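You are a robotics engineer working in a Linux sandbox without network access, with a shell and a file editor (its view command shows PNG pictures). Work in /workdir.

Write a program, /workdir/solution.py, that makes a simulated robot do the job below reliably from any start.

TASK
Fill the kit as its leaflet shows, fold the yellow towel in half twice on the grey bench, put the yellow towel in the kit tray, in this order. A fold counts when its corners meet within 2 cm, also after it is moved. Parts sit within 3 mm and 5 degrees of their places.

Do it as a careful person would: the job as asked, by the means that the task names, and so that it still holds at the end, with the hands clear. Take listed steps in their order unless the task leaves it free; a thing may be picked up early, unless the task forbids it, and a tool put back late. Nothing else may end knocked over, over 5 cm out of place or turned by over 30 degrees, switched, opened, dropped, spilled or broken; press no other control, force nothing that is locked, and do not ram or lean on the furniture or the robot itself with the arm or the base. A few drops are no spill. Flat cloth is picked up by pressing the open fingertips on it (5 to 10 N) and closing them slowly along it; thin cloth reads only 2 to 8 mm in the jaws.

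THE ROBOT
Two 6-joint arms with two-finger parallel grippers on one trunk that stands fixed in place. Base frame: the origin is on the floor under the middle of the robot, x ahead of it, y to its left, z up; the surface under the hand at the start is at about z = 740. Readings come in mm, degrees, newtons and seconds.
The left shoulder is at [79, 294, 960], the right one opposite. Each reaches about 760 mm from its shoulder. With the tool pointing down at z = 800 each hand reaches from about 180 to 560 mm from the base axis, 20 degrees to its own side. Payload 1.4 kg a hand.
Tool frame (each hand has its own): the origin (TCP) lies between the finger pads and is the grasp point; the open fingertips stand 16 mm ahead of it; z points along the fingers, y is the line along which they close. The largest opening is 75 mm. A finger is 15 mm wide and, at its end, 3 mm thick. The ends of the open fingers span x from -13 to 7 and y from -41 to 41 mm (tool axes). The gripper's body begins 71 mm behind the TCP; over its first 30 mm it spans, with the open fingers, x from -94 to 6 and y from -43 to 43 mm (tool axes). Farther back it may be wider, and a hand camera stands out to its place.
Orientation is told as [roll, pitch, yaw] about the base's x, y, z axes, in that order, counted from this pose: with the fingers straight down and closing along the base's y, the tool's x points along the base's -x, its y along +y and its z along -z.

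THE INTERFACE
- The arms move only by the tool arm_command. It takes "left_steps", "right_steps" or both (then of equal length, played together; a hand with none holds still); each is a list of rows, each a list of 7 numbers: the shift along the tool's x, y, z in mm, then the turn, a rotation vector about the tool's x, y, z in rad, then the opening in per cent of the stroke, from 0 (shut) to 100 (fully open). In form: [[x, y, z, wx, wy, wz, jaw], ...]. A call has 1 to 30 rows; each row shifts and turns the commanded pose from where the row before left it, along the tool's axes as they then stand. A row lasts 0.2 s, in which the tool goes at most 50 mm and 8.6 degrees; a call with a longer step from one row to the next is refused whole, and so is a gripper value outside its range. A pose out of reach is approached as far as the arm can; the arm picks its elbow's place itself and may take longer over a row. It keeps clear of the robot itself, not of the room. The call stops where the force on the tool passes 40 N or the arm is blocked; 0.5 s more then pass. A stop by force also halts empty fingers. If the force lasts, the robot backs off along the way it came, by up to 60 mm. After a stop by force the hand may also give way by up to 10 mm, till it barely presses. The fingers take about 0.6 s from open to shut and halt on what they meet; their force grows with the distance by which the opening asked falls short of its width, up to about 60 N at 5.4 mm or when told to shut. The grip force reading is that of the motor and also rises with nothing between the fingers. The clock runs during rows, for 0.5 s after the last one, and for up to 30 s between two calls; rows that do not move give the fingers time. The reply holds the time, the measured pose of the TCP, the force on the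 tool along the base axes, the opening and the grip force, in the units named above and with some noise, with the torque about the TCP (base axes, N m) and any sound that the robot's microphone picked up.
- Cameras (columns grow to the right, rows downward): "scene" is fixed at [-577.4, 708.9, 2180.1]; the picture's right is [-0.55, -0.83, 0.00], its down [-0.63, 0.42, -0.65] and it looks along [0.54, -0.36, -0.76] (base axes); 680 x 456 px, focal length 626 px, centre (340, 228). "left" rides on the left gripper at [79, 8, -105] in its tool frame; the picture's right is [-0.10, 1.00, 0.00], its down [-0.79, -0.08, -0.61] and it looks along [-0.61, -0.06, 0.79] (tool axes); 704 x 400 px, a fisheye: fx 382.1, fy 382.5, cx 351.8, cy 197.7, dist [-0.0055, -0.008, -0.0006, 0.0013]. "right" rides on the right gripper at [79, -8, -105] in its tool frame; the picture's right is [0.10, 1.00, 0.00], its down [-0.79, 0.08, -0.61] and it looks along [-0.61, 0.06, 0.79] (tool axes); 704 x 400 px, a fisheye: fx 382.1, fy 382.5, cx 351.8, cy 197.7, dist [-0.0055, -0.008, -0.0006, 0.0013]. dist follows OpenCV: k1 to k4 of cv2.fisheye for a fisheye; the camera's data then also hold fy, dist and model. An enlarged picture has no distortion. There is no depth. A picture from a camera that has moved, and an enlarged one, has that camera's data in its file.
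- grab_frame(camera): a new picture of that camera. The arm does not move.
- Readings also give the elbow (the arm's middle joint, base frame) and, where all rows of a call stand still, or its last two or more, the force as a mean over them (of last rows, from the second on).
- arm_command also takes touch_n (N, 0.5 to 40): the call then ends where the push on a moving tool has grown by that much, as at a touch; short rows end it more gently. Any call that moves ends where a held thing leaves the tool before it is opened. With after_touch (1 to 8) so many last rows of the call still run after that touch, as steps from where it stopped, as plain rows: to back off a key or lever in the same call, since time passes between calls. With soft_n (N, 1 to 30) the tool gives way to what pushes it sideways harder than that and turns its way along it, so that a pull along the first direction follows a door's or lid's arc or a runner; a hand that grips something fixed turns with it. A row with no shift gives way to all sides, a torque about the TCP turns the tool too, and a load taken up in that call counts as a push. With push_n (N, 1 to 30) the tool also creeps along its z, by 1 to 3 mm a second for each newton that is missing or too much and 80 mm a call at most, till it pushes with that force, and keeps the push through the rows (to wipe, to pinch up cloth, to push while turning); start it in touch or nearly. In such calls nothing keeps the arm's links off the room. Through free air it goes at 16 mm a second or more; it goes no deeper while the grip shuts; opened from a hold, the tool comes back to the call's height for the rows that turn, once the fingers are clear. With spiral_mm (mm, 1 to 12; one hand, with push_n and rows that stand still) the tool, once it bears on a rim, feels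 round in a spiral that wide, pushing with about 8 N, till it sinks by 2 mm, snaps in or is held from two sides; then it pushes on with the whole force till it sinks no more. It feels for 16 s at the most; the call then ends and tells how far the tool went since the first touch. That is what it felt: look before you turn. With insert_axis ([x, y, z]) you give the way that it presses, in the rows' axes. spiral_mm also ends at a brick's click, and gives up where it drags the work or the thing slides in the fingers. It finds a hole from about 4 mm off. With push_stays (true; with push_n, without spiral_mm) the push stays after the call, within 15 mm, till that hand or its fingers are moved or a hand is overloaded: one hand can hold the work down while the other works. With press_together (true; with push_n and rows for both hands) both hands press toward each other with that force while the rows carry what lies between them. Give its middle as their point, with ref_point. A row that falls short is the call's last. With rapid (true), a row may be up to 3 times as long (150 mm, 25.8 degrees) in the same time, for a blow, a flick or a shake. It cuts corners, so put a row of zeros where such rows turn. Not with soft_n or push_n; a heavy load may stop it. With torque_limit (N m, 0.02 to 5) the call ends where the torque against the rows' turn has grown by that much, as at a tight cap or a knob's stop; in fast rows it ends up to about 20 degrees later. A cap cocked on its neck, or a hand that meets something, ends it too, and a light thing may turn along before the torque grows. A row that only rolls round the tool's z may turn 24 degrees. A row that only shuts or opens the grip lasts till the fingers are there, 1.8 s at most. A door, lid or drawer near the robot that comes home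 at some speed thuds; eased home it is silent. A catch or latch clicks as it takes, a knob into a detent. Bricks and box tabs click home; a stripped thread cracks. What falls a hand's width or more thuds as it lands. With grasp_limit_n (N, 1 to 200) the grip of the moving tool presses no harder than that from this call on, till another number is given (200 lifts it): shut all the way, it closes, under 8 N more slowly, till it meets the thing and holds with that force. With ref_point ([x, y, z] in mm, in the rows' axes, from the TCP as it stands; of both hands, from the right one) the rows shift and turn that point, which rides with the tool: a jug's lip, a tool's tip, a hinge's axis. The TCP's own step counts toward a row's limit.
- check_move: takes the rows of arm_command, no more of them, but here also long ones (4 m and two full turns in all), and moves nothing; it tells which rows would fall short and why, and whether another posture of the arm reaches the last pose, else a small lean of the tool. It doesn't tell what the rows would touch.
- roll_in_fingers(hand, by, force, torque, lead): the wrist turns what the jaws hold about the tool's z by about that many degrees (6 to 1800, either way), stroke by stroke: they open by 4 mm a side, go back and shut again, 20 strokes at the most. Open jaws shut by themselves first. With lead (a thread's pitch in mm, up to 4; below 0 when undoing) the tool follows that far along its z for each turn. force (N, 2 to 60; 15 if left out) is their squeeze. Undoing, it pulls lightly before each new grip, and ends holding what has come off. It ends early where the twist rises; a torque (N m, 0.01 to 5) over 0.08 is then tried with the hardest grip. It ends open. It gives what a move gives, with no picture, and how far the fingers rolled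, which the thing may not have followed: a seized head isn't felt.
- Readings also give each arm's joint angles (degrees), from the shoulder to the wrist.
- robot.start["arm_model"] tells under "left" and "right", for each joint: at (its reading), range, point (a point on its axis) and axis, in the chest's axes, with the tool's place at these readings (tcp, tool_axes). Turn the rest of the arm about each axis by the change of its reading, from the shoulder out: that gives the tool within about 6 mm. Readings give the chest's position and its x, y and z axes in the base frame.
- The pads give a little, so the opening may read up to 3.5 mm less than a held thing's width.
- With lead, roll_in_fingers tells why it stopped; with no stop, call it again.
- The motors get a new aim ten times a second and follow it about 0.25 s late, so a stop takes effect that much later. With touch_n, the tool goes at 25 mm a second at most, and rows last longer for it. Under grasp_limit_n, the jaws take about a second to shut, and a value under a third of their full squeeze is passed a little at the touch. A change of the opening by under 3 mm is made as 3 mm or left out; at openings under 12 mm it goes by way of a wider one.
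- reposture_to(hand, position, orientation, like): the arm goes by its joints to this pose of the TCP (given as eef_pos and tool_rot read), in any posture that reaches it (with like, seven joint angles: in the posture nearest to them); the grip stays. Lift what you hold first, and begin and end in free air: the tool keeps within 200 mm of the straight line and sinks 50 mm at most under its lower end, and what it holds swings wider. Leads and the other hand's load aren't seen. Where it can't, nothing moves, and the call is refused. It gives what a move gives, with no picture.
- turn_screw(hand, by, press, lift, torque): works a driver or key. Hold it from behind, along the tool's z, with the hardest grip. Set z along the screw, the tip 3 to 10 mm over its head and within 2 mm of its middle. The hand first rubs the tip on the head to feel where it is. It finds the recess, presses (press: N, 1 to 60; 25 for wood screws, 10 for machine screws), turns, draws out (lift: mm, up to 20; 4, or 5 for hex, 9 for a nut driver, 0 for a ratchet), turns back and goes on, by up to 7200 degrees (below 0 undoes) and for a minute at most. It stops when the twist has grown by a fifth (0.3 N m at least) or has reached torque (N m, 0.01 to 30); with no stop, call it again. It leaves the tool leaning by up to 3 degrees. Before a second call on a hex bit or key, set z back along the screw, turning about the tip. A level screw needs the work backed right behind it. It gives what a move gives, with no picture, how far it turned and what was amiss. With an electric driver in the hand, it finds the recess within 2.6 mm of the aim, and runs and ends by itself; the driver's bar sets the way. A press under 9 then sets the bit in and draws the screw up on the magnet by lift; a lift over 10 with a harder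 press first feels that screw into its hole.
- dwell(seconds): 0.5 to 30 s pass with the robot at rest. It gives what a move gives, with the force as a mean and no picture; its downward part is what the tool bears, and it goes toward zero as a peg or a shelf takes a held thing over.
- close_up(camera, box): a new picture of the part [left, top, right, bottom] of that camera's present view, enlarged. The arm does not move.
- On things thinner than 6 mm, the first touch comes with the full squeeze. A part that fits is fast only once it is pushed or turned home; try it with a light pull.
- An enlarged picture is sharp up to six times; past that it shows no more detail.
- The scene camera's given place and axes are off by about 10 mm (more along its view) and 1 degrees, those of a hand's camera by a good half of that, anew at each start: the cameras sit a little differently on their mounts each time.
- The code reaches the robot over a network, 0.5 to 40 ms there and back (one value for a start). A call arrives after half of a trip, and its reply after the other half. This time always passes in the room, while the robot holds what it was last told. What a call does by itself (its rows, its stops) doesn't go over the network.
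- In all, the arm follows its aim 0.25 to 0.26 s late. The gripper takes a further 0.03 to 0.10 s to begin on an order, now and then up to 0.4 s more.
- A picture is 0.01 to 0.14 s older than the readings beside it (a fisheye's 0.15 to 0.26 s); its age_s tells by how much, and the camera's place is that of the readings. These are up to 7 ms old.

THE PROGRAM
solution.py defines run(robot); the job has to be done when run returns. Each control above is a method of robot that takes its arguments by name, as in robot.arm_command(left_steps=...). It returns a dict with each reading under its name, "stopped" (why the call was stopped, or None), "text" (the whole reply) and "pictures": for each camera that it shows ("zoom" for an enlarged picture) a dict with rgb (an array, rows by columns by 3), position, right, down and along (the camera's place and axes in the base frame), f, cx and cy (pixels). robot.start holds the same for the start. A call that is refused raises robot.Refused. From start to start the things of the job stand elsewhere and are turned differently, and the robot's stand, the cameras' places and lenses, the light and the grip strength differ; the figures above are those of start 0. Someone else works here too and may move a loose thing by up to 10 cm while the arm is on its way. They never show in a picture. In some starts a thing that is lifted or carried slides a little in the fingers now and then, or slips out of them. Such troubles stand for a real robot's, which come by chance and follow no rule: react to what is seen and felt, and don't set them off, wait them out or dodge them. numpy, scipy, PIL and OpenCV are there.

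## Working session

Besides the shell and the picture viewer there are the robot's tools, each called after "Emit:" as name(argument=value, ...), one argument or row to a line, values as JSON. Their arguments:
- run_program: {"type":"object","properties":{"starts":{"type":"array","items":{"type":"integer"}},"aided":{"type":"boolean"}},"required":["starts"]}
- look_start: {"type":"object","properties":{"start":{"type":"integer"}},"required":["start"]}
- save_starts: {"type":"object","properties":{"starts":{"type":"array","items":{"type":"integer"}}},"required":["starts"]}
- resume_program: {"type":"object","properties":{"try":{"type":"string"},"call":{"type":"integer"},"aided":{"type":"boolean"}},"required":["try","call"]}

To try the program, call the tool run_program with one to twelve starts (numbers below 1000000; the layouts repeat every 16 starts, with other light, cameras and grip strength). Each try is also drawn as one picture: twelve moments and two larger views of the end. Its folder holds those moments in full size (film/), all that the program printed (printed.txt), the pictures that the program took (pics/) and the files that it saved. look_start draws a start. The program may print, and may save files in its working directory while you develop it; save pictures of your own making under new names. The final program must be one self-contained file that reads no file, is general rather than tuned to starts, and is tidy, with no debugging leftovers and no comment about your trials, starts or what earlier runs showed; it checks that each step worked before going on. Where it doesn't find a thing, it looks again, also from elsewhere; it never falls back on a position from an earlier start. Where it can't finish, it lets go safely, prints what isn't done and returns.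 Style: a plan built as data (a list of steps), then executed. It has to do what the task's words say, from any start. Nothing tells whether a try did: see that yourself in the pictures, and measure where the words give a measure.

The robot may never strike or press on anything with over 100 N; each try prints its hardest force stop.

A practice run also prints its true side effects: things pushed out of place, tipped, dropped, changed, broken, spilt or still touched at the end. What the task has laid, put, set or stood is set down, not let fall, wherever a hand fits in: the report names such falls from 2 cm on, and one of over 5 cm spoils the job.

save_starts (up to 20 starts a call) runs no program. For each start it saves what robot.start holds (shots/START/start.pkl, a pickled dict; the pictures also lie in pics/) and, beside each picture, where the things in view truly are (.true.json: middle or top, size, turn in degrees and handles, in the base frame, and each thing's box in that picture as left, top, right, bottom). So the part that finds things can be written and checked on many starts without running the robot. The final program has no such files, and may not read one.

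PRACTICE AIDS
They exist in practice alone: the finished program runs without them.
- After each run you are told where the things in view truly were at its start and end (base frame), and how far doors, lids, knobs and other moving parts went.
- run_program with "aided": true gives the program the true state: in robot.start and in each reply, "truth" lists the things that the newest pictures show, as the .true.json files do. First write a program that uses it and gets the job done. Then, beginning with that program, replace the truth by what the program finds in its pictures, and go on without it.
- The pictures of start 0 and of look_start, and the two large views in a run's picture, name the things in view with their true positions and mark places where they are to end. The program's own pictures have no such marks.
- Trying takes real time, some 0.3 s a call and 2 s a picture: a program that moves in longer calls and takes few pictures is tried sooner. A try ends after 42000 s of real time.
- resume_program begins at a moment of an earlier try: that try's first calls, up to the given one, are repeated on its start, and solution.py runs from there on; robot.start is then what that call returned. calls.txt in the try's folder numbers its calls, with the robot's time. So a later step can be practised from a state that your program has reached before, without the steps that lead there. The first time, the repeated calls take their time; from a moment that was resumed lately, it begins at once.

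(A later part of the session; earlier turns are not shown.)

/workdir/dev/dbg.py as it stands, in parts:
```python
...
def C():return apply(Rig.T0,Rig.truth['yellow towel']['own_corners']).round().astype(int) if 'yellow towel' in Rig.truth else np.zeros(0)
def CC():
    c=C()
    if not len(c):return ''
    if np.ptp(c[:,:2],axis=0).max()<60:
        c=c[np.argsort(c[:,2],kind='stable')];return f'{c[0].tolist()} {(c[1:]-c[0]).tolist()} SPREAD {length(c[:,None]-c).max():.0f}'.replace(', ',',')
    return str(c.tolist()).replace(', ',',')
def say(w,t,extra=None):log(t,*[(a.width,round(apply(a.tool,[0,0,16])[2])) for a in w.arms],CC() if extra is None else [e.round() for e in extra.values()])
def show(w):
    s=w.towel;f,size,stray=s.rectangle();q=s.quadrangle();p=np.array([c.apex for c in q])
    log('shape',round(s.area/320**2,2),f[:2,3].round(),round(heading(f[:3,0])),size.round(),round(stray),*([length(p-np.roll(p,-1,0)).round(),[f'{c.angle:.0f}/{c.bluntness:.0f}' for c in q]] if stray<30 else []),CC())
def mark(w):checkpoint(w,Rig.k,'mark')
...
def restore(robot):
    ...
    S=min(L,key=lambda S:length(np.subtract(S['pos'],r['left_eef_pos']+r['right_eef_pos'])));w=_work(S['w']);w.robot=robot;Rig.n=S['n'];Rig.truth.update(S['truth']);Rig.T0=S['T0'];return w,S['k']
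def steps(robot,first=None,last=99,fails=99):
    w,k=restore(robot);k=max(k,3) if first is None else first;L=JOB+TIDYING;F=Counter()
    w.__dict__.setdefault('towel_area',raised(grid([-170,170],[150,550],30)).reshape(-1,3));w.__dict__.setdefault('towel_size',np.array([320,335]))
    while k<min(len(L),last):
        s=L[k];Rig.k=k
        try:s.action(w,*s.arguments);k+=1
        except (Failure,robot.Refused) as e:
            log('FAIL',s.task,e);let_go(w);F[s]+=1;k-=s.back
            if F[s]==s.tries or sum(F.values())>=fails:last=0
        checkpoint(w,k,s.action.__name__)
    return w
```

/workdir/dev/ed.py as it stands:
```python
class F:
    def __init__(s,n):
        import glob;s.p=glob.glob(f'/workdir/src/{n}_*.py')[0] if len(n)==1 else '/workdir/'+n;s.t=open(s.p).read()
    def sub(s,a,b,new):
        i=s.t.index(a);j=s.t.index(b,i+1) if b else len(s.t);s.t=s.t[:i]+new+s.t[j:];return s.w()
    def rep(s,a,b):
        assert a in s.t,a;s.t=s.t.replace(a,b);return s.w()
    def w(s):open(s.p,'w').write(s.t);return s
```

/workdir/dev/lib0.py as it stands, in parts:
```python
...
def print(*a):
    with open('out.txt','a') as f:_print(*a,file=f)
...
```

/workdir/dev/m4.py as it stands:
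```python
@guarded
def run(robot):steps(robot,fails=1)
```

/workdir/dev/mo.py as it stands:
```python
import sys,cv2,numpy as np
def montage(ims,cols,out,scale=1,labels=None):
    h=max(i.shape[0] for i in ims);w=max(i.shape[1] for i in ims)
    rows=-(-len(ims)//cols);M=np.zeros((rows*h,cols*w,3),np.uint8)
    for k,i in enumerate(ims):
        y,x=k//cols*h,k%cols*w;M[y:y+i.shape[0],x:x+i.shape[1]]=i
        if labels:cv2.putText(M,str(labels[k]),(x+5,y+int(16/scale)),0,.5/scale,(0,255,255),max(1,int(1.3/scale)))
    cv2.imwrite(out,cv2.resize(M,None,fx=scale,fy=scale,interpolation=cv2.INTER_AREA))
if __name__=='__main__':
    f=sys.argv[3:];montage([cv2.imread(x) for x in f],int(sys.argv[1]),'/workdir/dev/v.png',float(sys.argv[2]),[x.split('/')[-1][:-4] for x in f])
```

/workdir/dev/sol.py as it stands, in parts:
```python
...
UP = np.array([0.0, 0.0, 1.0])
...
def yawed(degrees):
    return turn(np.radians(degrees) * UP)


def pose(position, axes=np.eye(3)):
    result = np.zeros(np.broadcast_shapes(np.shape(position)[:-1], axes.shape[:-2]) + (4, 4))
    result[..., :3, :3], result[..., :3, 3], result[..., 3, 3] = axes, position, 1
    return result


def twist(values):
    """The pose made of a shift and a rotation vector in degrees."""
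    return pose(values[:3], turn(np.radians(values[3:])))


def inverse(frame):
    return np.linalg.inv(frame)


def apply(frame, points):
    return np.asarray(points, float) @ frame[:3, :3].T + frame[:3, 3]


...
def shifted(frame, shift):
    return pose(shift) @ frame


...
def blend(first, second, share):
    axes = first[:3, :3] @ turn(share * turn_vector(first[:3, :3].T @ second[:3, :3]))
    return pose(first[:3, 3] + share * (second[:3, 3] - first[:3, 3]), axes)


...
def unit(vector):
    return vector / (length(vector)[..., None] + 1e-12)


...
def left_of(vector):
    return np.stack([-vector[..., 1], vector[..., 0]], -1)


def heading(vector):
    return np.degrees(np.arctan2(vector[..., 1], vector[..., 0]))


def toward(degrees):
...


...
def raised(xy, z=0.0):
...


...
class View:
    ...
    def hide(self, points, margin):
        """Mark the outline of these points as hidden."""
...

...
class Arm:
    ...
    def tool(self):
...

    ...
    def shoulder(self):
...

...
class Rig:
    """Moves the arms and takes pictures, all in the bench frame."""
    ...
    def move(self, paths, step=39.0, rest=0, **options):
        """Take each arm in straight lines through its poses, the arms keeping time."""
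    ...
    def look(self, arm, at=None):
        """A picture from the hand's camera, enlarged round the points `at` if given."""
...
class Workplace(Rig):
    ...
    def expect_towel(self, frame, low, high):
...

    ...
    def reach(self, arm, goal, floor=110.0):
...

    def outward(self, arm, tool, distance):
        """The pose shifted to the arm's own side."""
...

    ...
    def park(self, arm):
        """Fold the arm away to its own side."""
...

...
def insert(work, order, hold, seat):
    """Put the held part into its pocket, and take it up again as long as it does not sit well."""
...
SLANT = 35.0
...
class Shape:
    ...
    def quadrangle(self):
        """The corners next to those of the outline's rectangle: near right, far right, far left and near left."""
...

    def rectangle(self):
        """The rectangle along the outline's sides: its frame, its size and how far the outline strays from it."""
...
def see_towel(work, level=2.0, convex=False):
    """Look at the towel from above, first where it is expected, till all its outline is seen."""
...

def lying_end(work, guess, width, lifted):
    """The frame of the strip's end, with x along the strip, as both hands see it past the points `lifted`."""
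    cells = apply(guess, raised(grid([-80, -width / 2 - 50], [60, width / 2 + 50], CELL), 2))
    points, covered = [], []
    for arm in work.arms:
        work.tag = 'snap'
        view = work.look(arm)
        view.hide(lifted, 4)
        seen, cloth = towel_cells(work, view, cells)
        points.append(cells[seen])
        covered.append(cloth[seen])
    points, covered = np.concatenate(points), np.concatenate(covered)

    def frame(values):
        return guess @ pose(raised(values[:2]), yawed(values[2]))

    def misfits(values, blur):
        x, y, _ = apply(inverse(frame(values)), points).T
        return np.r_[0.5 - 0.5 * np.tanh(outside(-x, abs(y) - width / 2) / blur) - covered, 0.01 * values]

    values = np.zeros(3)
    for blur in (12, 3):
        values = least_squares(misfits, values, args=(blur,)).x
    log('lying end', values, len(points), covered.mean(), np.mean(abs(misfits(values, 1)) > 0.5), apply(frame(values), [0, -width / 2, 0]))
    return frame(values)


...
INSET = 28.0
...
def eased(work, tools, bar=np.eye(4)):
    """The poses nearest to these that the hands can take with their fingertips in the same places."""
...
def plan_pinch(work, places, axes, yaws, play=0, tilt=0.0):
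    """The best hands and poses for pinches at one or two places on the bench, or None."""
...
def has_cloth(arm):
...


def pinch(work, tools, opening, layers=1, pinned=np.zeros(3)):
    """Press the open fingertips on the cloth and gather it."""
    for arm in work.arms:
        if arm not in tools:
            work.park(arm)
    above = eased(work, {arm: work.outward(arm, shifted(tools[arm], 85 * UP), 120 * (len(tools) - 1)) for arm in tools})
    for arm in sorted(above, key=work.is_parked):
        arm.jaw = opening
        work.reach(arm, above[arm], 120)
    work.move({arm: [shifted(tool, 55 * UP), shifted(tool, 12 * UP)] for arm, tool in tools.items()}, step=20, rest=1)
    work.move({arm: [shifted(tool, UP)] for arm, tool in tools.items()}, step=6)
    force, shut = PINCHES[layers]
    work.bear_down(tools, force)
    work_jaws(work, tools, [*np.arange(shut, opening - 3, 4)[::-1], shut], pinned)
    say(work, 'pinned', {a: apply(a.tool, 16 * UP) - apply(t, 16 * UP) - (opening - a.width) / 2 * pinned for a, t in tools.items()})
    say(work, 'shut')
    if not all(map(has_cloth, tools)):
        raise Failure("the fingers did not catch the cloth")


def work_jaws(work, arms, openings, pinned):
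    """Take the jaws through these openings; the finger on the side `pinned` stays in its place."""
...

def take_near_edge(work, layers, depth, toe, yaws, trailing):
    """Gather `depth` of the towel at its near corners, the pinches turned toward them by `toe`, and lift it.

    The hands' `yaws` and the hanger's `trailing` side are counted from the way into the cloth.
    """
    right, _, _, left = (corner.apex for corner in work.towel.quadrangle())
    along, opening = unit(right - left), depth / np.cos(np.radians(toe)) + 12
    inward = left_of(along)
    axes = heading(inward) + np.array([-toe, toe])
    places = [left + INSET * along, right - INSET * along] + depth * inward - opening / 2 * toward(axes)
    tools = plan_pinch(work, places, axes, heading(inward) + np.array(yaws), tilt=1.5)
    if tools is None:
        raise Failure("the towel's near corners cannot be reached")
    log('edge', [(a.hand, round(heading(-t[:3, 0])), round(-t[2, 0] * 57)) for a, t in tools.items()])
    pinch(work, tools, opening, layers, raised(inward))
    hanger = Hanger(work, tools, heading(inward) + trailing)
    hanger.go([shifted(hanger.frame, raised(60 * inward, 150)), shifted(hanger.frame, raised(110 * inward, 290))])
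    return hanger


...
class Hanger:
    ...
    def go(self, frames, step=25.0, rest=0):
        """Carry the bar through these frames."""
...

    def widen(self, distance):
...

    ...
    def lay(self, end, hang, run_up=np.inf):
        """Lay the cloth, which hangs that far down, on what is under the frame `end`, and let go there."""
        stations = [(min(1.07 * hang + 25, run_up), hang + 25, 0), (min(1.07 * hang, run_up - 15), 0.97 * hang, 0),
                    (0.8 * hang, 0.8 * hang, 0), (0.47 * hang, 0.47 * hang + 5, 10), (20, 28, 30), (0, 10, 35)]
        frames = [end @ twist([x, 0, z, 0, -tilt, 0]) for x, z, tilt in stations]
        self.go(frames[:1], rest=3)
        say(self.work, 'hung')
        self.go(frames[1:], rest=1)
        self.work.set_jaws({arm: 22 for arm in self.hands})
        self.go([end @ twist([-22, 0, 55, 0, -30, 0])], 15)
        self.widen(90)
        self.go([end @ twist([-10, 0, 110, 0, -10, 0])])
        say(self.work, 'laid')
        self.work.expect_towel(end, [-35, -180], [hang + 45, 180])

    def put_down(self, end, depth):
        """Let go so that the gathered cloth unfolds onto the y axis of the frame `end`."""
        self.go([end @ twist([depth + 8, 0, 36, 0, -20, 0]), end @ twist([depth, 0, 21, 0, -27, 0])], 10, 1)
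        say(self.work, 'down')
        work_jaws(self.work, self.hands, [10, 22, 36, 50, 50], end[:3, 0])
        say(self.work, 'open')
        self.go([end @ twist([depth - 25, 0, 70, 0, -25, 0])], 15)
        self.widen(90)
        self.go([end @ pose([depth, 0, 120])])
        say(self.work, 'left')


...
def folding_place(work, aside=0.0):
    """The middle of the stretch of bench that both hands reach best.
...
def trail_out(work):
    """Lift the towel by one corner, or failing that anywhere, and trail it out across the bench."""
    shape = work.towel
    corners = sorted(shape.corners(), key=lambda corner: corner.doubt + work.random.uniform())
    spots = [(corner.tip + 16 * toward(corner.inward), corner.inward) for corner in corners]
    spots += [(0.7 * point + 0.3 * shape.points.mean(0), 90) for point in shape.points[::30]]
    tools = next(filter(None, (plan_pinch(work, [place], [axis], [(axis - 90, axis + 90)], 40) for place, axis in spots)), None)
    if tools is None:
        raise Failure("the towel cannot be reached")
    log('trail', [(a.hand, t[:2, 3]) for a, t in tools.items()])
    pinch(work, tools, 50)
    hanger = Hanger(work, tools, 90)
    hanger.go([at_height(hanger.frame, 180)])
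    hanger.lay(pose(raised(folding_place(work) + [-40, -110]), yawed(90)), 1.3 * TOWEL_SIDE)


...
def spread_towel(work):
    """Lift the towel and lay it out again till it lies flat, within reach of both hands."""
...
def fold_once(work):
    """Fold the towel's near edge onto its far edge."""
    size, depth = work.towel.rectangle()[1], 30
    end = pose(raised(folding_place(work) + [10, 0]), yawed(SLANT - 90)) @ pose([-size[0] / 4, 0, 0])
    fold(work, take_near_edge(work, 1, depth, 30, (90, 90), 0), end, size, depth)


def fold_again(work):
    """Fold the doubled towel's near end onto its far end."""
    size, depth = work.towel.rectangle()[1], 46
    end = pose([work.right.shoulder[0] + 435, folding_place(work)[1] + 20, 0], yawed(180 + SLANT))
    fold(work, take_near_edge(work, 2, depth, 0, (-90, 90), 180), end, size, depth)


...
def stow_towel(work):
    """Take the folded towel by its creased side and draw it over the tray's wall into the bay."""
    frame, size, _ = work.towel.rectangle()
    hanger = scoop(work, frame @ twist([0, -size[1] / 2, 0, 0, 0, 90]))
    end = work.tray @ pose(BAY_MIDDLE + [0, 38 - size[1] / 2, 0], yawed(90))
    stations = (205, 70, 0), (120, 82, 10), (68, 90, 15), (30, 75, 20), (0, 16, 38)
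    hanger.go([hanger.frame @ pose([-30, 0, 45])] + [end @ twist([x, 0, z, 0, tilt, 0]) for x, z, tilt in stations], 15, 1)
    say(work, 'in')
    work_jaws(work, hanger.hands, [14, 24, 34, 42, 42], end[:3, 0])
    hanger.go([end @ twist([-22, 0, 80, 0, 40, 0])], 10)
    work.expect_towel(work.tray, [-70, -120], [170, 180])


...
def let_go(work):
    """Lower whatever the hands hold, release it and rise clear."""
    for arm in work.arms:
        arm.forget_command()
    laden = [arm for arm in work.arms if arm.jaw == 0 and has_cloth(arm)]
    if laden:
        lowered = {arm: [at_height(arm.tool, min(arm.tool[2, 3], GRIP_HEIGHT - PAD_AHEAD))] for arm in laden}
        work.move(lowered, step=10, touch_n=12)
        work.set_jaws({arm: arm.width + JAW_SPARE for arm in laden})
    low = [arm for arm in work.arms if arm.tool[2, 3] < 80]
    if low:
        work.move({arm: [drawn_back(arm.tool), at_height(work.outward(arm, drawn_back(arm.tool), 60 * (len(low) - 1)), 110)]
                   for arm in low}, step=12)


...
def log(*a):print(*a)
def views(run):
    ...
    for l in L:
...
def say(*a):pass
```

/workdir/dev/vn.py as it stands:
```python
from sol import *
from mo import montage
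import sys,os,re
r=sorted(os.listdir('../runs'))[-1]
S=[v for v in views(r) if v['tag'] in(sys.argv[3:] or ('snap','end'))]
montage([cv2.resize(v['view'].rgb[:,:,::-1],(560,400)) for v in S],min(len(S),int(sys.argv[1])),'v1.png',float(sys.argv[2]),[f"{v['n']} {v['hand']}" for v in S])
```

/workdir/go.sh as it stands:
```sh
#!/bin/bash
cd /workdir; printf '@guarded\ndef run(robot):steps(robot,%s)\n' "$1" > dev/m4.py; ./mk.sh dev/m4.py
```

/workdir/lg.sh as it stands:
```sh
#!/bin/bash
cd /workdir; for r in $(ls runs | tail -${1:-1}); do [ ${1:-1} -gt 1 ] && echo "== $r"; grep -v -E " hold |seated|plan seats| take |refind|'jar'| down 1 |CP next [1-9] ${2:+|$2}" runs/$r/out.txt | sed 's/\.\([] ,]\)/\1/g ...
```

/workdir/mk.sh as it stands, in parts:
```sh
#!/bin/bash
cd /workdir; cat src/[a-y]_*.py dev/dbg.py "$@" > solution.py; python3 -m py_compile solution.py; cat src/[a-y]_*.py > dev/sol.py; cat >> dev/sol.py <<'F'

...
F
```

```bash
cd /workdir && cat > dev/m10.py <<'E'
P=dict(rev=45,toe=0,d1=30,d2=30,toe2=0)
def fold(work, hanger, end, size, depth, rev=0):
    hang, half = size[0] - depth, size[1] / 2
    hanger.go([blend(hanger.frame, end @ pose([-70, 0, hang + 28]), share) for share in (0.33, 0.67, 1)], rest=5)
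    say(work, 'hung')
    stations = (-62, hang + 11, 0), (60, hang - 27, rev/2), (100, hang - 52, rev), (160, hang - 132, rev/2), (depth + 64, 98, 0)
    for x,z,t in stations:
        hanger.go([end @ twist([x, 0, z, 0, t, 0])], 20, 2*(z==98))
        if t==rev and rev:log('tilt',[np.degrees(np.arcsin(a.tool[:3,2]@end[:3,0])) for a in hanger.hands])
    say(work, stations[-1])
    top = apply(hanger.frame, list(itertools.product((-22, 40), np.linspace(-half - 18, half + 18, 9), (-30, 28))))
    end = lying_end(work, end, size[1], top)
    hanger.put_down(end @ pose([4, 0, 0]), depth)
    log('rel', apply(inverse(end), C()).round().astype(int).tolist() if len(C()) else '')
    work.expect_towel(end, [-30, -half - 30], [200, half + 30])
def fold_once(work):
    size, depth = work.towel.rectangle()[1], P['d1']
    end = pose(raised(folding_place(work) + [10, 0]), yawed(SLANT - 90)) @ pose([-size[0] / 4, 0, 0])
    fold(work, take_near_edge(work, 1, depth, P['toe'], (90, 90), 0), end, size, depth, P['rev'])
def fold_again(work):
    size, depth = work.towel.rectangle()[1], P['d2']
    end = pose([work.right.shoulder[0] + 435, folding_place(work)[1] + 20, 0], yawed(180 + SLANT))
    fold(work, take_near_edge(work, 2, depth, P['toe2'], (-90, 90), 180), end, size, depth)
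@guarded
def run(robot):
    w,k=restore(robot);Rig.k=11
    spread_towel(w);fold_once(w);see_towel(w,4);Rig.k=13;mark(w);fold_again(w);see_towel(w,4)
E
sed -i 's/rev=45/rev=-45/' dev/m10.py; ./mk.sh dev/m10.py; python3 - <<'E'
import sys;sys.path.insert(0,'dev')
from sol import *
print(twist([0,0,0,0,-27,0])[:3,:3]@[0,0,-1])
E
```

```text
[ 0.5  0.  -0.9]
```

Emit:
resume_program(
  try="071_start7",
  call=459,
  aided=true,
)

```text
start 7: the program ran to its end; ended at 1205 s after 37 calls; force stops 0; side effects: kit towel is still touched; picture: runs/082_start7/film.png
truly, at the start (base frame, mm): red plum stamp middle [451.0, -370.0, 760.0], turned 154.0 degrees; blue wave stamp middle [568.0, -199.0, 760.0], turned -55.0 degrees; green pine stamp middle [654.0, -255.0, 760.0], turned 27.0 degrees; purple iris stamp middle [410.0, -156.0, 760.0], turned -72.0 degrees; red ink jar middle [733.0, -232.0, 760.0], turned -146.0 degrees; blue ink jar middle [547.0, -281.0, 760.0], turned 126.0 degrees; green ink jar middle [435.0, -262.0, 760.0], turned 105.0 degrees; yellow towel middle [435.0, 380.0, 759.0], its own corners [[459.0, 392.0, 741.0], [424.0, 289.0, 741.0], [448.0, 324.0, 782.0], [360.0, 477.0, 741.0]], 24% lying open; grey bench top [635.0, 180.0, 740.0], turned 90.0 degrees; kit tray top [549.0, -5.0, 745.0], turned 90.0 degrees; kit tray middle [495.0, -5.0, 753.0], turned -90.0 degrees
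truly, at the end (base frame, mm): red plum stamp middle [363.0, -226.0, 765.0], turned -90.0 degrees; blue wave stamp middle [362.0, -278.0, 765.0], turned -90.0 degrees; green pine stamp middle [362.0, -330.0, 765.0], turned -90.0 degrees; purple iris stamp middle [361.0, -383.0, 765.0], turned -90.0 degrees; red ink jar middle [414.0, -241.0, 765.0], turned -147.0 degrees; blue ink jar middle [413.0, -304.0, 765.0], turned 170.0 degrees; green ink jar middle [412.0, -369.0, 765.0], turned 29.0 degrees; yellow towel middle [489.0, 50.0, 743.0], its own corners [[570.0, 208.0, 741.0], [338.0, 25.0, 741.0], [347.0, 18.0, 758.0], [567.0, 193.0, 761.0]], 50% lying open; grey bench top [635.0, 180.0, 740.0], turned 90.0 degrees; kit tray top [552.0, -305.0, 745.0], turned 90.0 degrees; kit tray middle [498.0, -305.0, 753.0], turned -90.0 degrees
```

```bash
cd /workdir && ./lg.sh 1 pinned
```

```text
463: shape 1.0 [-19 82] 4 [331 313] 10 [317 301 320 314] ['96/2', '109/-2', '94/2', '99/2'] [[132,249,10],[152,-62,2],[-169,-83,13],[-181,224,22]]
463: edge ['left', 93, 0, 'right', 93, 0]
470: shut 6.5, 3 2.1, 0 [[126,248,9],[138,-66,1],[-147,-71,28],[-170,220,26]]
472: hung 1.9, 323 2.1, 322 [[50,251,12],[-209,78,23],[-179,74,336],[38,273,336]]
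475: tilt [49.65, 42.06]
477: 94, 98, 0 1.9, 98 2.1, 92 [[79,215,1],[-172,29,1],[-99,-39,122],[131,133,113]]
479: lying end [-12.8 -4.1 1.5] 10320 0.35 0.05 [-174.2 32.8 0]
480: down 1.9, 17 2.1, 16 [[79,215,1],[-174,29,1],[-149,28,43],[87,191,34]]
481: open 50.2, 16 50.2, 17 [[79,215,1],[-175,31,1],[-171,29,14],[81,201,20]]
483: left 50.2, 116 50.2, 116 [[79,215,1],[-175,31,1],[-171,29,14],[81,201,20]]
483: rel [[4, 155, 1], [1, -158, 1], [5, -156, 14], [16, 149, 20]]
487: shape 0.51 [-4 58] 35 [314 166] 5 [323 165 309 162] ['81/8', '88/3', '90/3', '102/1'] [[79,215,1],[-175,31,1],[-171,29,14],[81,201,20]]
488: CP next 13 mark t 1178.2 119
488: edge ['left', -60, 36, 'right', 122, 12]
495: STOP stopped in row 11 left hand: the held thing left the tool; the commanded pose is now the measured one
496: shut 3.1, 6 2.3, 2 [[75,213,1],[-157,30,1],[-148,23,18],[72,198,21]]
496: FAILURE the fingers did not catch the cloth
496: real time 159
```

```bash
cd /workdir && for r in 057 058 059 060 061; do for d in runs/${r}_*; do echo == $d; grep -v -E "pinned|REACH|pressed|CP|real" $d/out.txt | sed 's/, /,/g' | cut -c1-130 | grep -E "shut|hung|down|open|left |rel|shape" | tail -8; done; done
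```

```text
== runs/057_start12
250: STOP stopped in row 7 left hand: the arm was blocked arm near the other arm; the commanded pose is now the measured one
254: STOP stopped in row 2 left hand: the arm was blocked arm near the other arm; the commanded pose is now the measured one
256: shut 54.1,215 54.1,62 [[183,186,5],[-127,185,15],[-134,178,1],[182,185,1]]
257: hung 0.0,221 0.0,77 [[183,186,5],[-127,185,15],[-134,178,1],[182,185,1]]
267: down 0.0,222 0.0,72 [[183,186,5],[-127,185,15],[-134,178,1],[182,185,1]]
268: open 45.6,222 46.4,72 [[183,186,5],[-127,185,15],[-134,178,1],[182,185,1]]
270: left 45.6,335 46.4,185 [[183,186,5],[-127,185,15],[-134,178,1],[182,185,1]]
276: shape 0.51 [316.2 165.4] 6.69 [[-125.,26.],91,[185.,22.],90,[180.,184.],98,[-134.,180.],89]
== runs/058_start12
266: open 46.4,12 45.7,6 [[-61,305,4],[-47,296,19],[-22,290,4],[-71,295,17]]
268: left 46.4,123 45.7,120 [[-61,305,4],[-53,295,7],[-22,290,4],[-71,295,16]]
271: shape 0.27 [167.1 171.4] 27.20 [[-78.,144.],105,[79.,130.],77,[89.,207.],131,[88.,303.],87,[-70.,300.],100]
293: shut 3.7,6 4.2,5 [[-55,297,2],[-33,272,6],[-17,287,2],[-33,269,21]]
294: hung 2.0,176 3.6,173 [[128,-79,26],[167,-30,104],[154,67,119],[134,53,189]]
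296: down 2.0,18 3.6,17 [[90,-76,6],[104,-40,19],[73,59,36],[29,52,33]]
297: open 51.7,19 52.2,16 [[87,-76,6],[103,-42,14],[71,58,22],[-18,57,6]]
299: left 51.7,129 52.2,130 [[88,-76,6],[103,-42,14],[72,58,22],[-18,57,6]]
== runs/059_start12
266: open 22.1,18 22.3,14 [[81,287,18],[22,280,28],[19,275,14],[55,268,1]]
269: left 22.1,121 22.3,120 [[83,289,12],[107,283,13],[105,277,16],[55,268,1]]
272: shape 0.27 [162.8 171.9] 8.87 [[-43.,112.],81,[107.,116.],88,[110.,277.],95,[-50.,284.],93]
293: shut 5.3,6 4.4,4 [[83,288,12],[107,281,15],[105,275,16],[55,268,1]]
294: hung 5.1,191 3.9,192 [[159,97,70],[172,91,63],[174,93,73],[133,81,77]]
296: down 4.1,19 3.7,15 [[118,92,6],[137,85,6],[132,86,9],[89,53,6]]
297: open 22.1,21 21.8,15 [[120,92,6],[139,84,6],[134,86,9],[90,53,6]]
300: left 22.1,127 21.8,127 [[120,92,6],[139,84,6],[134,86,9],[90,53,6]]
== runs/060_start12
261: open 22.4,15 22.3,11 [[87,302,1],[43,299,31],[38,293,19],[83,295,1]]
264: left 22.4,121 22.3,121 [[95,302,2],[124,299,1],[118,293,13],[90,295,1]]
267: shape 0.28 [168.7 169.8] 6.38 [[-34.,134.],94,[123.,136.],93,[123.,293.],96,[-38.,304.],91]
289: shut 2.9,7 6.6,3 [[96,298,2],[124,290,1],[110,295,9],[90,292,1]]
290: hung 2.2,200 3.9,198 [[156,31,25],[160,25,19],[190,82,65],[151,69,54]]
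292: down 2.2,28 3.7,13 [[156,29,6],[161,28,14],[130,63,6],[69,43,6]]
293: open 22.3,26 21.8,14 [[156,29,6],[161,28,14],[131,63,6],[69,43,6]]
296: left 22.3,130 21.8,125 [[156,29,6],[161,28,14],[131,64,6],[69,43,6]]
== runs/061_start12
254: shut 4.6,6 5.3,1 [[178,182,5],[-102,181,7],[-95,175,1],[177,181,1]]
255: hung 4.4,301 4.4,297 [[169,164,20],[149,187,294],[159,181,290],[150,161,19]]
260: down 4.4,17 4.4,19 [[100,189,6],[50,188,18],[56,183,10],[99,186,1]]
261: open 50.0,16 50.0,11 [[126,186,3],[109,185,32],[102,184,30],[122,185,1]]
263: left 50.0,123 50.0,119 [[125,186,2],[124,188,8],[114,186,13],[121,184,1]]
266: shape 0.27 [159.6 171.1] 4.07 [[-40.,32.],93,[112.,22.],90,[123.,184.],96,[-33.,197.],93]
274: shut 50.0,200 3.1,3 [[126,184,3],[126,185,4],[135,165,9],[122,182,1]]
```

```bash
cd /workdir/dev && ls ../runs/082_start7/film; python3 - <<'E'
from sol import *
L=views('082_start7')
print([(v['n'],v['tag'],v['hand']) for v in L])
v=[v for v in L if v['tag']=='towel']
im=np.vstack([v[0]['view'].rgb,v[-1]['view'].rgb])[:,:,::-1]
cv2.imwrite('v.png',cv2.resize(im,None,fx=1.4,fy=1.4,interpolation=cv2.INTER_CUBIC))
E
```

```text
00_1095s.png
01_1095s.png
02_1095s.png
03_1153s.png
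04_1153s.png
05_1153s.png
06_1153s.png
07_1153s.png
08_1153s.png
09_1205s.png
10_1205s.png
11_1205s.png
[(461, 'towel', 'left'), (463, 'towel', 'left'), (478, 'snap', 'left'), (479, 'snap', 'right'), (487, 'towel', 'left')]
```

View /workdir/dev/v.png

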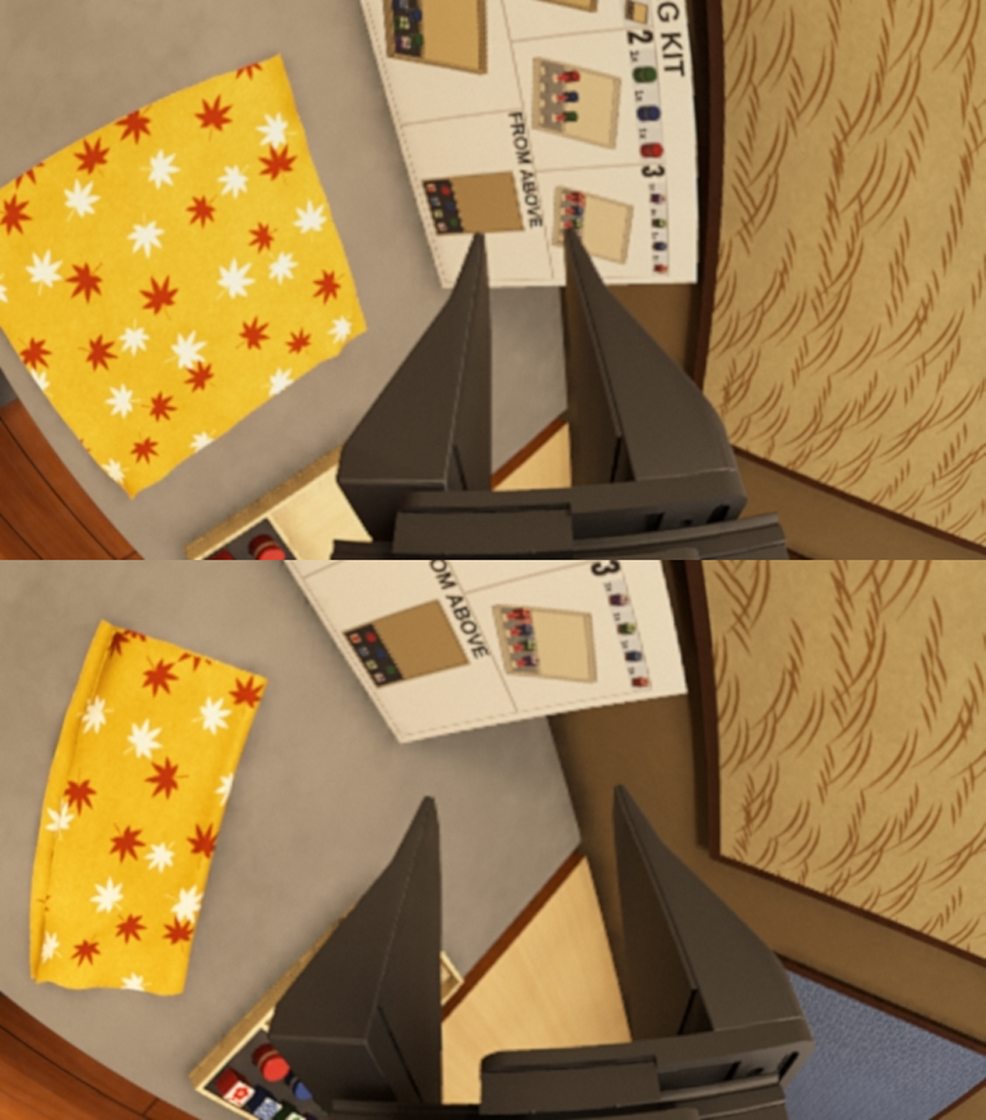

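```bash
cd /workdir && python3 - <<'E'
t=open('dev/m10.py').read()
t=t.replace("P=dict(rev=-45,toe=0,d1=30,d2=30,toe2=0)","""P=dict(rev=-65,toe=0,d1=30,d2=46,toe2=0)
def snap(w,a,r=45):
    w.tag='end';w.look(a,apply(a.tool,np.array(list(itertools.product((-r*.8,r*.8),(-r,r),(16,))))+[15,0,0]))
_say=say
def say(w,t,extra=None):
    if extra is None:_say(w,t);snap(w,w.right)
_bd=Rig.bear_down
def bd(w,arms,n):_bd(w,arms,n);say(w,'pressed')
Rig.bear_down=bd""")
t=t.replace("        if t==rev and rev:log(","        if t==rev and rev:say(work,'rev');log(")
t=t.replace("see_towel(w,4);Rig.k=13;mark(w);fold_again(w);see_towel(w,4)","")
open('dev/m10.py','w').write(t)
E
./mk.sh dev/m10.py
```

```text
(no output)
```

Emit:
resume_program(
  try="071_start7",
  call=459,
  aided=true,
)

```text
start 7: the program ran to its end; ended at 1161 s after 32 calls; force stops 0; side effects: none; picture: runs/083_start7/film.png
truly, at the start (base frame, mm): red plum stamp middle [451.0, -370.0, 760.0], turned 154.0 degrees; blue wave stamp middle [568.0, -199.0, 760.0], turned -55.0 degrees; green pine stamp middle [654.0, -255.0, 760.0], turned 27.0 degrees; purple iris stamp middle [410.0, -156.0, 760.0], turned -72.0 degrees; red ink jar middle [733.0, -232.0, 760.0], turned -146.0 degrees; blue ink jar middle [547.0, -281.0, 760.0], turned 126.0 degrees; green ink jar middle [435.0, -262.0, 760.0], turned 105.0 degrees; yellow towel middle [435.0, 380.0, 759.0], its own corners [[459.0, 392.0, 741.0], [424.0, 289.0, 741.0], [448.0, 324.0, 782.0], [360.0, 477.0, 741.0]], 24% lying open; grey bench top [635.0, 180.0, 740.0], turned 90.0 degrees; kit tray top [549.0, -5.0, 745.0], turned 90.0 degrees; kit tray middle [495.0, -5.0, 753.0], turned -90.0 degrees
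truly, at the end (base frame, mm): red plum stamp middle [363.0, -226.0, 765.0], turned -90.0 degrees; blue wave stamp middle [362.0, -278.0, 765.0], turned -90.0 degrees; green pine stamp middle [362.0, -330.0, 765.0], turned -90.0 degrees; purple iris stamp middle [361.0, -383.0, 765.0], turned -90.0 degrees; red ink jar middle [414.0, -241.0, 765.0], turned -147.0 degrees; blue ink jar middle [413.0, -304.0, 765.0], turned 170.0 degrees; green ink jar middle [412.0, -369.0, 765.0], turned 29.0 degrees; yellow towel middle [505.0, 72.0, 743.0], its own corners [[588.0, 232.0, 741.0], [329.0, 55.0, 741.0], [342.0, 42.0, 755.0], [591.0, 216.0, 756.0]], 52% lying open; grey bench top [635.0, 180.0, 740.0], turned 90.0 degrees; kit tray top [552.0, -305.0, 745.0], turned 90.0 degrees; kit leaflet middle [834.0, 150.0, 873.0], turned -84.0 degrees; kit tray middle [498.0, -305.0, 753.0], turned -90.0 degrees
```

```bash
cd /workdir && ./lg.sh 1 pinned; cd dev; python3 vn.py 4 0.62 end
```

```text
464: shape 1.0 [-18 82] 4 [330 314] 12 [319 302 317 313] ['96/0', '105/-2', '93/2', '103/-1'] [[132,249,10],[152,-62,2],[-169,-83,13],[-181,224,22]]
464: edge ['left', 92, 0, 'right', 92, 0]
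469: pressed 41.8, 1 42.2, 0 [[132,249,10],[152,-62,2],[-169,-83,13],[-179,224,22]]
471: shut 1.9, 3 1.9, 0 [[130,248,10],[146,-64,2],[-151,-78,20],[-162,213,27]]
474: hung 1.9, 322 1.7, 321 [[71,261,10],[-197,102,5],[-191,80,327],[36,275,335]]
478: rev 1.9, 242 1.7, 240 [[93,234,1],[-165,60,1],[-106,-46,248],[131,141,251]]
479: tilt [63.11, 36.94]
481: 94, 98, 0 1.9, 96 1.7, 93 [[95,233,1],[-165,60,1],[-104,-44,108],[131,134,113]]
484: lying end [-26.1 19.4 -0.9] 10759 0.41 0.06 [-166.3 62.3 0]
485: down 1.9, 17 1.7, 17 [[94,236,1],[-165,59,1],[-142,41,32],[98,210,35]]
487: open 50.2, 17 50.0, 18 [[93,237,1],[-166,60,1],[-153,47,15],[96,221,16]]
490: left 50.2, 116 50.0, 115 [[93,237,1],[-166,60,1],[-153,47,15],[96,221,16]]
491: rel [[1, 156, 1], [2, -158, 1], [20, -154, 15], [15, 149, 16]]
491: real time 124
```

View /workdir/dev/v1.png

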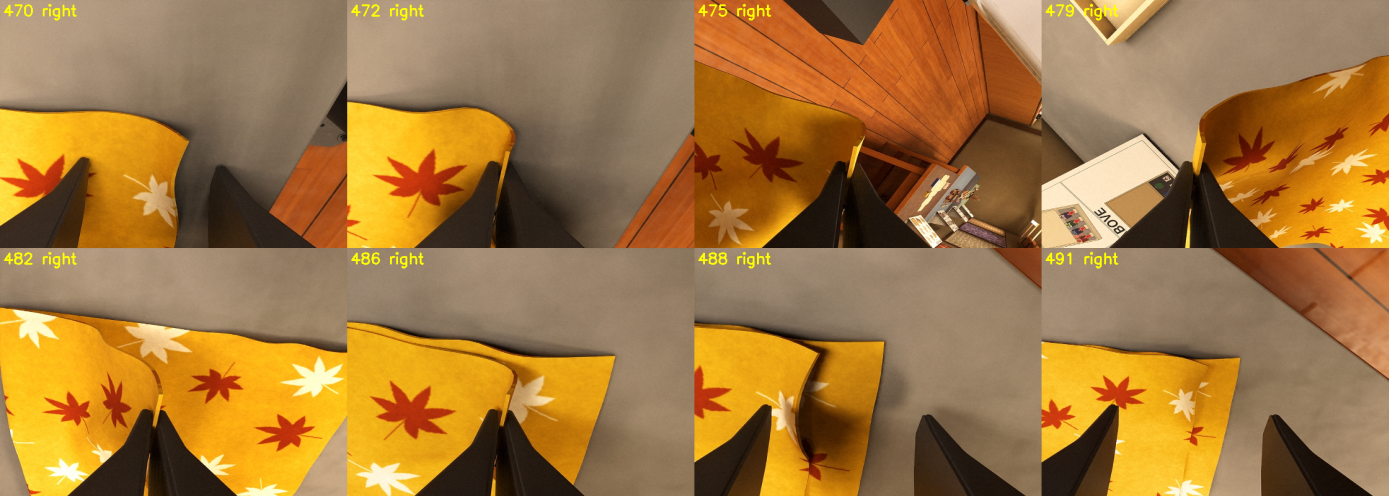

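```bash
cd /workdir && for r in 050 071; do for d in runs/${r}_*; do echo == $d; grep -v -E "pinned|REACH|pressed|CP|real|STOP|shape|False" $d/out.txt | sed 's/, /,/g' | cut -c1-110 | grep -E "laid|taut|pair|trail|fold|shut" | head -34; done; done
```

```text
== runs/050_start12
167: trail [-132.3 529.3] -51.17 ['left']
174: shut 2.4,5 29.8,207 [[-1,446,1],[-15,344,6],[-3,376,54],[-110,523,1]]
181: laid 22.4,112 29.8,207 [[52,276,13],[14,381,1],[-36,130,1],[-22,-1,10]]
186: pair 3.36 [[-17.8,-7.1],[124.6,233.8]] True
194: shut 2.2,5 3.2,3 [[79,274,17],[-9,383,1],[-34,125,1],[-22,-5,13]]
197: taut 330.34 305.99
202: laid 22.3,115 22.1,112 [[-97,255,1],[99,291,2],[122,-44,1],[-155,-54,1]]
208: pair 0.97 [[102.4,-18.6],[86.,262.]] True
216: shut 2.4,4 2.4,4 [[-98,255,1],[86,279,1],[107,-39,1],[-157,-55,1]]
218: taut 303.19 289.89
223: laid 22.3,108 22.3,113 [[158,264,1],[-152,268,15],[-154,-65,1],[157,-58,17]]
== runs/071_start7
276: pair 1.60 [94.5 204.9 -165.2 196.8] True
283: shut 2.3,2 2.5,-1 [[-131,-72,3],[124,41,3],[115,209,3],[-188,192,3]]
285: taut 273.48 231.52
291: laid 21.6,227 22.3,118 [[-9,-91,1],[120,105,1],[157,151,1],[108,-24,17]]
300: trail ['right',[9.9,-83.]]
308: shut 21.6,203 2.1,-1 [[21,-82,2],[120,105,1],[157,151,1],[107,-24,20]]
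315: laid 21.6,203 22.3,108 [[-44,-93,33],[-108,153,1],[29,128,1],[-54,155,14]]
323: trail ['left',[10.9,198.2]]
328: shut 1.9,2 22.3,203 [[-44,-83,32],[-106,162,2],[27,127,1],[-52,167,11]]
335: laid 21.8,108 22.3,203 [[-80,316,11],[12,112,2],[27,-61,1],[-97,104,7]]
340: pair 4.94 [6.7 -37.5 -27.4 258.6] True
346: shut 3.8,2 2.3,-1 [[-77,313,14],[13,113,2],[-6,-53,18],[-97,104,8]]
350: taut 371.56 360.45
355: laid 21.6,109 22.5,108 [[-117,320,1],[4,110,19],[-145,-135,3],[76,73,1]]
361: pair 5.21 [-147.9 -109.3 42.4 60.7] True
368: shut 2.5,-1 3.1,1 [[-106,313,1],[7,102,18],[-170,-115,7],[52,83,13]]
371: taut 308.82 281.00
376: laid 22.5,106 21.8,107 [[136,248,7],[137,-58,18],[-185,-77,8],[-172,229,20]]
383: fold ['right',[-150.2,79.6],3,15,'left',[102.8,93.5],3,27]
390: shut 0.0,51 0.0,51 [[136,248,7],[137,-58,18],[-185,-77,8],[-172,229,20]]
390: FAIL fold the towel once the fingers did not catch the cloth
398: pair 1.28 [127.2 -40.4 124.2 221.6] True
405: shut 4.2,3 2.7,1 [[109,217,26],[110,-38,27],[-177,-65,8],[-146,240,20]]
407: taut 278.96 251.50
412: laid 21.8,108 21.6,111 [[-175,214,30],[-118,-65,11],[90,-117,1],[124,197,1]]
417: pair 1.27 [-150.9 199. -155.9 -51.6] True
424: shut 2.1,2 4.2,1 [[-146,208,48],[-132,-64,2],[73,-117,1],[106,197,1]]
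426: taut 274.61 257.25
431: laid 21.8,108 21.8,106 [[-192,217,36],[-120,-64,3],[79,-102,1],[78,208,1]]
437: pair 1.30 [63.9 -76.1 74.9 186.5] True
444: shut 8.8,-1 2.3,1 [[-184,215,45],[-111,-65,3],[48,-94,4],[61,204,1]]
446: taut 285.96 272.40
451: laid 21.8,109 22.3,104 [[132,249,10],[152,-62,2],[-169,-83,13],[-181,224,22]]
459: fold ['right',[-145. ,71.3],5,15,'left',[106.6,92.2],5,27]
```

```bash
cd /workdir/dev && python3 - <<'E'
from ed import F
h=F('h')
h.sub('def pinch(work, tools','    work.move({arm: [shifted(tool, UP)]','''def hover(work, tools, opening):
    """Bring the open hands over these poses, each from its own side."""
    for arm in work.arms:
        if arm not in tools:
            work.park(arm)
    above = eased(work, {arm: work.outward(arm, shifted(tools[arm], 85 * UP), 120 * (len(tools) - 1)) for arm in tools})
    for arm in sorted(above, key=work.is_parked):
        arm.jaw = opening
        work.reach(arm, above[arm], 120)
    work.move({arm: [shifted(tool, 55 * UP)] for arm, tool in tools.items()}, step=20, rest=1)


def pinch(work, tools, layers=1, pinned=np.zeros(3)):
    """Press the hovering fingertips on the cloth and gather it."""
    opening = max(arm.jaw for arm in tools)
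    work.move({arm: [shifted(tool, 12 * UP)] for arm, tool in tools.items()}, step=20, rest=1)
''')
h.rep('''    right, _, _, left = (corner.apex for corner in work.towel.quadrangle())
    along, opening = unit(right - left), depth / np.cos(np.radians(toe)) + 12
    inward = left_of(along)
    axes = heading(inward) + np.array([-toe, toe])
    places = [left + INSET * along, right - INSET * along] + depth * inward - opening / 2 * toward(axes)
    tools = plan_pinch(work, places, axes, heading(inward) + np.array(yaws), tilt=1.5)
''','''    frame, size, _ = work.towel.rectangle()
    edge, inward, opening = frame @ pose([-size[0] / 2, 0, 0]), frame[:2, 0], depth + 14
    places = apply(edge, [[depth - opening / 2, side * (size[1] / 2 - INSET), 0] for side in (1, -1)])
    tools = plan_pinch(work, places, [heading(inward)] * 2, heading(inward) + np.array(yaws), tilt=1.5)
''')
h.rep('''    pinch(work, tools, opening, layers, raised(inward))
''','''    hover(work, tools, opening)
    correction = lying_end(work, edge, size[1]) @ inverse(edge)
    tools = {arm: correction @ tool for arm, tool in tools.items()}
    pinch(work, tools, layers, raised(inward))
''')
h.rep('layers, depth, toe, yaws','layers, depth, yaws').rep('at its near corners, the pinches turned toward them by `toe`, and lift it','at its near corners, and lift it')
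h.sub('        work_jaws(self.work, self.hands, [10, 22, 36, 50, 50]','        self.widen(90)\n        self.go([end @ pose([depth','''        work_jaws(self.work, self.hands, [10, 22, 36, 50, 60], end[:3, 0])
        say(self.work, 'open')
        # The inner fingers turn out what has stayed folded over.
        stroke = (depth + 4, 24), (depth + 2, 15), (36, 16), (20, 22), (8, 17), (4, 8), (4, 60)
        for x, z in stroke:
            self.go([end @ pose([x - 30, 0, z])], 7)
            if z in (15, 22, 8): say(self.work, (x, z))
''')
g=F('g')
g.rep('def lying_end(work, guess, width, lifted):','def lying_end(work, guess, width, *lifted):').rep('        view.hide(lifted, 4)\n','        for hull in lifted:\n            view.hide(hull, 4)\n')
i=F('i')
i.rep('    pinch(work, tools, 50)\n','    hover(work, tools, 50)\n    pinch(work, tools)\n')
i.rep('1, depth, 30, (90','1, depth, (90').rep('2, depth, 0, (-90','2, depth, (-90')
j=F('j')
j.rep('if arm.jaw == 0 and has_cloth(arm)','if arm.jaw < 5 and has_cloth(arm)')
d=F('dev/dbg.py')
d.sub('def say(w,t','def show','''SNAP={}
def snap(w,a,r=50):
    w.tag='end';w.look(a,apply(a.tool,np.array(list(itertools.product((-r*.8,r*.8),(-r,r),(16,))))+[15,0,0]))
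def say(w,t,extra=None):
    log(t,*[(a.width,round(apply(a.tool,[0,0,16])[2])) for a in w.arms],CC() if extra is None else [e.round() for e in extra.values()])
    if extra is None and Rig.k in SNAP:snap(w,getattr(w,SNAP[Rig.k]))
''')
d.rep("def steps(robot,first=None,last=99,fails=99):\n","def steps(robot,first=None,last=99,fails=99,snaps={}):\n    SNAP.update(snaps)\n")
E
cd ..; ./go.sh 'fails=1,first=10,last=15,snaps={13:"left"}'
```

```text
(no output)
```

Emit:
resume_program(
  try="071_start7",
  call=459,
  aided=true,
)

```text
start 7: the program ran to its end; ended at 1259 s after 75 calls; force stops 0; side effects: none; picture: runs/084_start7/film.png
truly, at the start (base frame, mm): red plum stamp middle [451.0, -370.0, 760.0], turned 154.0 degrees; blue wave stamp middle [568.0, -199.0, 760.0], turned -55.0 degrees; green pine stamp middle [654.0, -255.0, 760.0], turned 27.0 degrees; purple iris stamp middle [410.0, -156.0, 760.0], turned -72.0 degrees; red ink jar middle [733.0, -232.0, 760.0], turned -146.0 degrees; blue ink jar middle [547.0, -281.0, 760.0], turned 126.0 degrees; green ink jar middle [435.0, -262.0, 760.0], turned 105.0 degrees; yellow towel middle [435.0, 380.0, 759.0], its own corners [[459.0, 392.0, 741.0], [424.0, 289.0, 741.0], [448.0, 324.0, 782.0], [360.0, 477.0, 741.0]], 24% lying open; grey bench top [635.0, 180.0, 740.0], turned 90.0 degrees; kit tray top [549.0, -5.0, 745.0], turned 90.0 degrees; kit tray middle [495.0, -5.0, 753.0], turned -90.0 degrees
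truly, at the end (base frame, mm): red plum stamp middle [363.0, -226.0, 765.0], turned -90.0 degrees; blue wave stamp middle [362.0, -278.0, 765.0], turned -90.0 degrees; green pine stamp middle [362.0, -330.0, 765.0], turned -90.0 degrees; purple iris stamp middle [361.0, -383.0, 765.0], turned -90.0 degrees; red ink jar middle [414.0, -241.0, 765.0], turned -147.0 degrees; blue ink jar middle [413.0, -304.0, 765.0], turned 170.0 degrees; green ink jar middle [412.0, -369.0, 765.0], turned 29.0 degrees; yellow towel middle [504.0, 52.0, 744.0], its own corners [[463.0, 161.0, 741.0], [465.0, 152.0, 753.0], [483.0, 149.0, 747.0], [489.0, 152.0, 745.0]], 29% lying open; grey bench top [635.0, 180.0, 740.0], turned 90.0 degrees; kit tray top [552.0, -305.0, 745.0], turned 90.0 degrees; kit tray middle [498.0, -305.0, 753.0], turned -90.0 degrees
```

```bash
cd /workdir && ./lg.sh 1 pinned; cd dev; python3 vn.py 3 0.7 end
```

```text
464: shape 1.0 [-18 82] 4 [331 314] 10 [320 301 319 314] ['92/3', '105/-1', '94/2', '101/1'] [[132,249,10],[152,-62,2],[-169,-83,13],[-181,224,22]]
465: CP next 11 spread_towel t 1113.5 13
465: edge ['left', 94, 0, 'right', 94, 0]
470: lying end [1.6 0.3 -1.6] 8842 0.59 0.26 [-174.4 -86.1 0]
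474: shut 6.7, 3 4.8, 0 [[129,249,10],[150,-62,2],[-161,-80,15],[-173,222,24]]
476: hung 1.9, 322 1.9, 323 [[65,251,8],[-194,78,7],[-197,77,327],[42,276,334]]
477: 94, 98 1.9, 93 1.9, 94 [[95,214,1],[-162,39,1],[-110,-45,108],[133,139,108]]
479: lying end [-9.1 9.5 -1] 10495 0.32 0.05 [-164.8 43 0]
480: down 1.9, 18 1.9, 17 [[96,215,1],[-162,39,1],[-144,22,30],[107,194,34]]
481: open 60.1, 16 60.3, 17 [[94,217,1],[-163,39,1],[-152,30,17],[102,203,18]]
483: 32, 15 60.1, 11 60.3, 11 [[94,217,1],[-163,39,1],[-152,30,17],[102,203,18]]
485: 20, 22 60.1, 17 60.3, 17 [[94,217,1],[-163,39,1],[-152,30,15],[102,203,18]]
487: 4, 8 60.1, 6 60.3, 6 [[94,217,1],[-163,40,1],[-152,30,14],[102,203,18]]
489: left 60.1, 114 60.3, 114 [[94,217,1],[-163,40,1],[-152,30,14],[102,203,18]]
489: rel [[0, 155, 1], [3, -157, 1], [18, -153, 14], [16, 154, 18]]
490: CP next 12 fold_once t 1168.8 128
493: shape 0.53 [12 60] 34 [314 173] 7 [324 167 310 168] ['84/4', '92/-1', '92/2', '96/3'] [[94,217,1],[-163,40,1],[-152,30,14],[102,203,18]]
494: CP next 13 check_fold t 1182.7 138
494: edge ['left', -57, 31, 'right', 125, 12]
500: lying end [-0.8 7 -2.1] 7864 0.43 0.09 [-76 -96.7 0]
504: shut 4.4, 3 5.9, 1 [[86,214,1],[-133,52,2],[-128,43,9],[94,200,18]]
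507: hung 4.4, 294 5.5, 283 [32,187,14] [[19,-12,3],[-9,-20,276],[-5,-30,282]] SPREAD 284
509: 110, 98 4.4, 97 5.2, 93 [[-26,153,1],[-124,64,93],[-119,55,100],[-7,137,14]]
512: lying end [-31.7 -6.4 3.4] 9306 0.57 0.06 [-24.9 161.3 0]
513: down 4.4, 20 5.2, 20 [-29,156,1] [[19,-15,10],[-27,-39,16],[-20,-46,23]] SPREAD 55
515: open 59.6, 22 60.1, 17 [-23,162,1] [[21,-16,0],[12,-18,11],[-15,-24,22]] SPREAD 43
518: 48, 15 59.6, 12 60.1, 15 [-21,165,1] [[21,-18,4],[13,-19,10],[-12,-21,23]] SPREAD 38
521: 20, 22 59.6, 18 60.1, 19 [-28,167,1] [[23,-13,4],[16,-16,10],[-8,-20,22]] SPREAD 37
524: 4, 8 59.6, 8 60.1, 17 [-31,166,1] [[5,-7,1],[20,-13,1],[26,-9,1]] SPREAD 28
527: left 59.6, 116 60.1, 112 [-32,166,1] [[26,-9,4],[20,-12,6],[2,-9,12]] SPREAD 28
528: rel [[3, -95, 1], [7, -86, 13], [-6, -73, 7], [-12, -72, 5]]
529: CP next 14 fold_again t 1242.3 296
533: shape 0.28 [4 55] 59 [160 178] 5 [160 184 153 180] ['88/3', '83/5', '97/1', '89/3'] [-32,166,1] [[26,-9,4],[20,-12,6],[2,-9,12]] SPREAD 28
534: CP next 15 check_fold t 1258.7 308
534: real time 308
```

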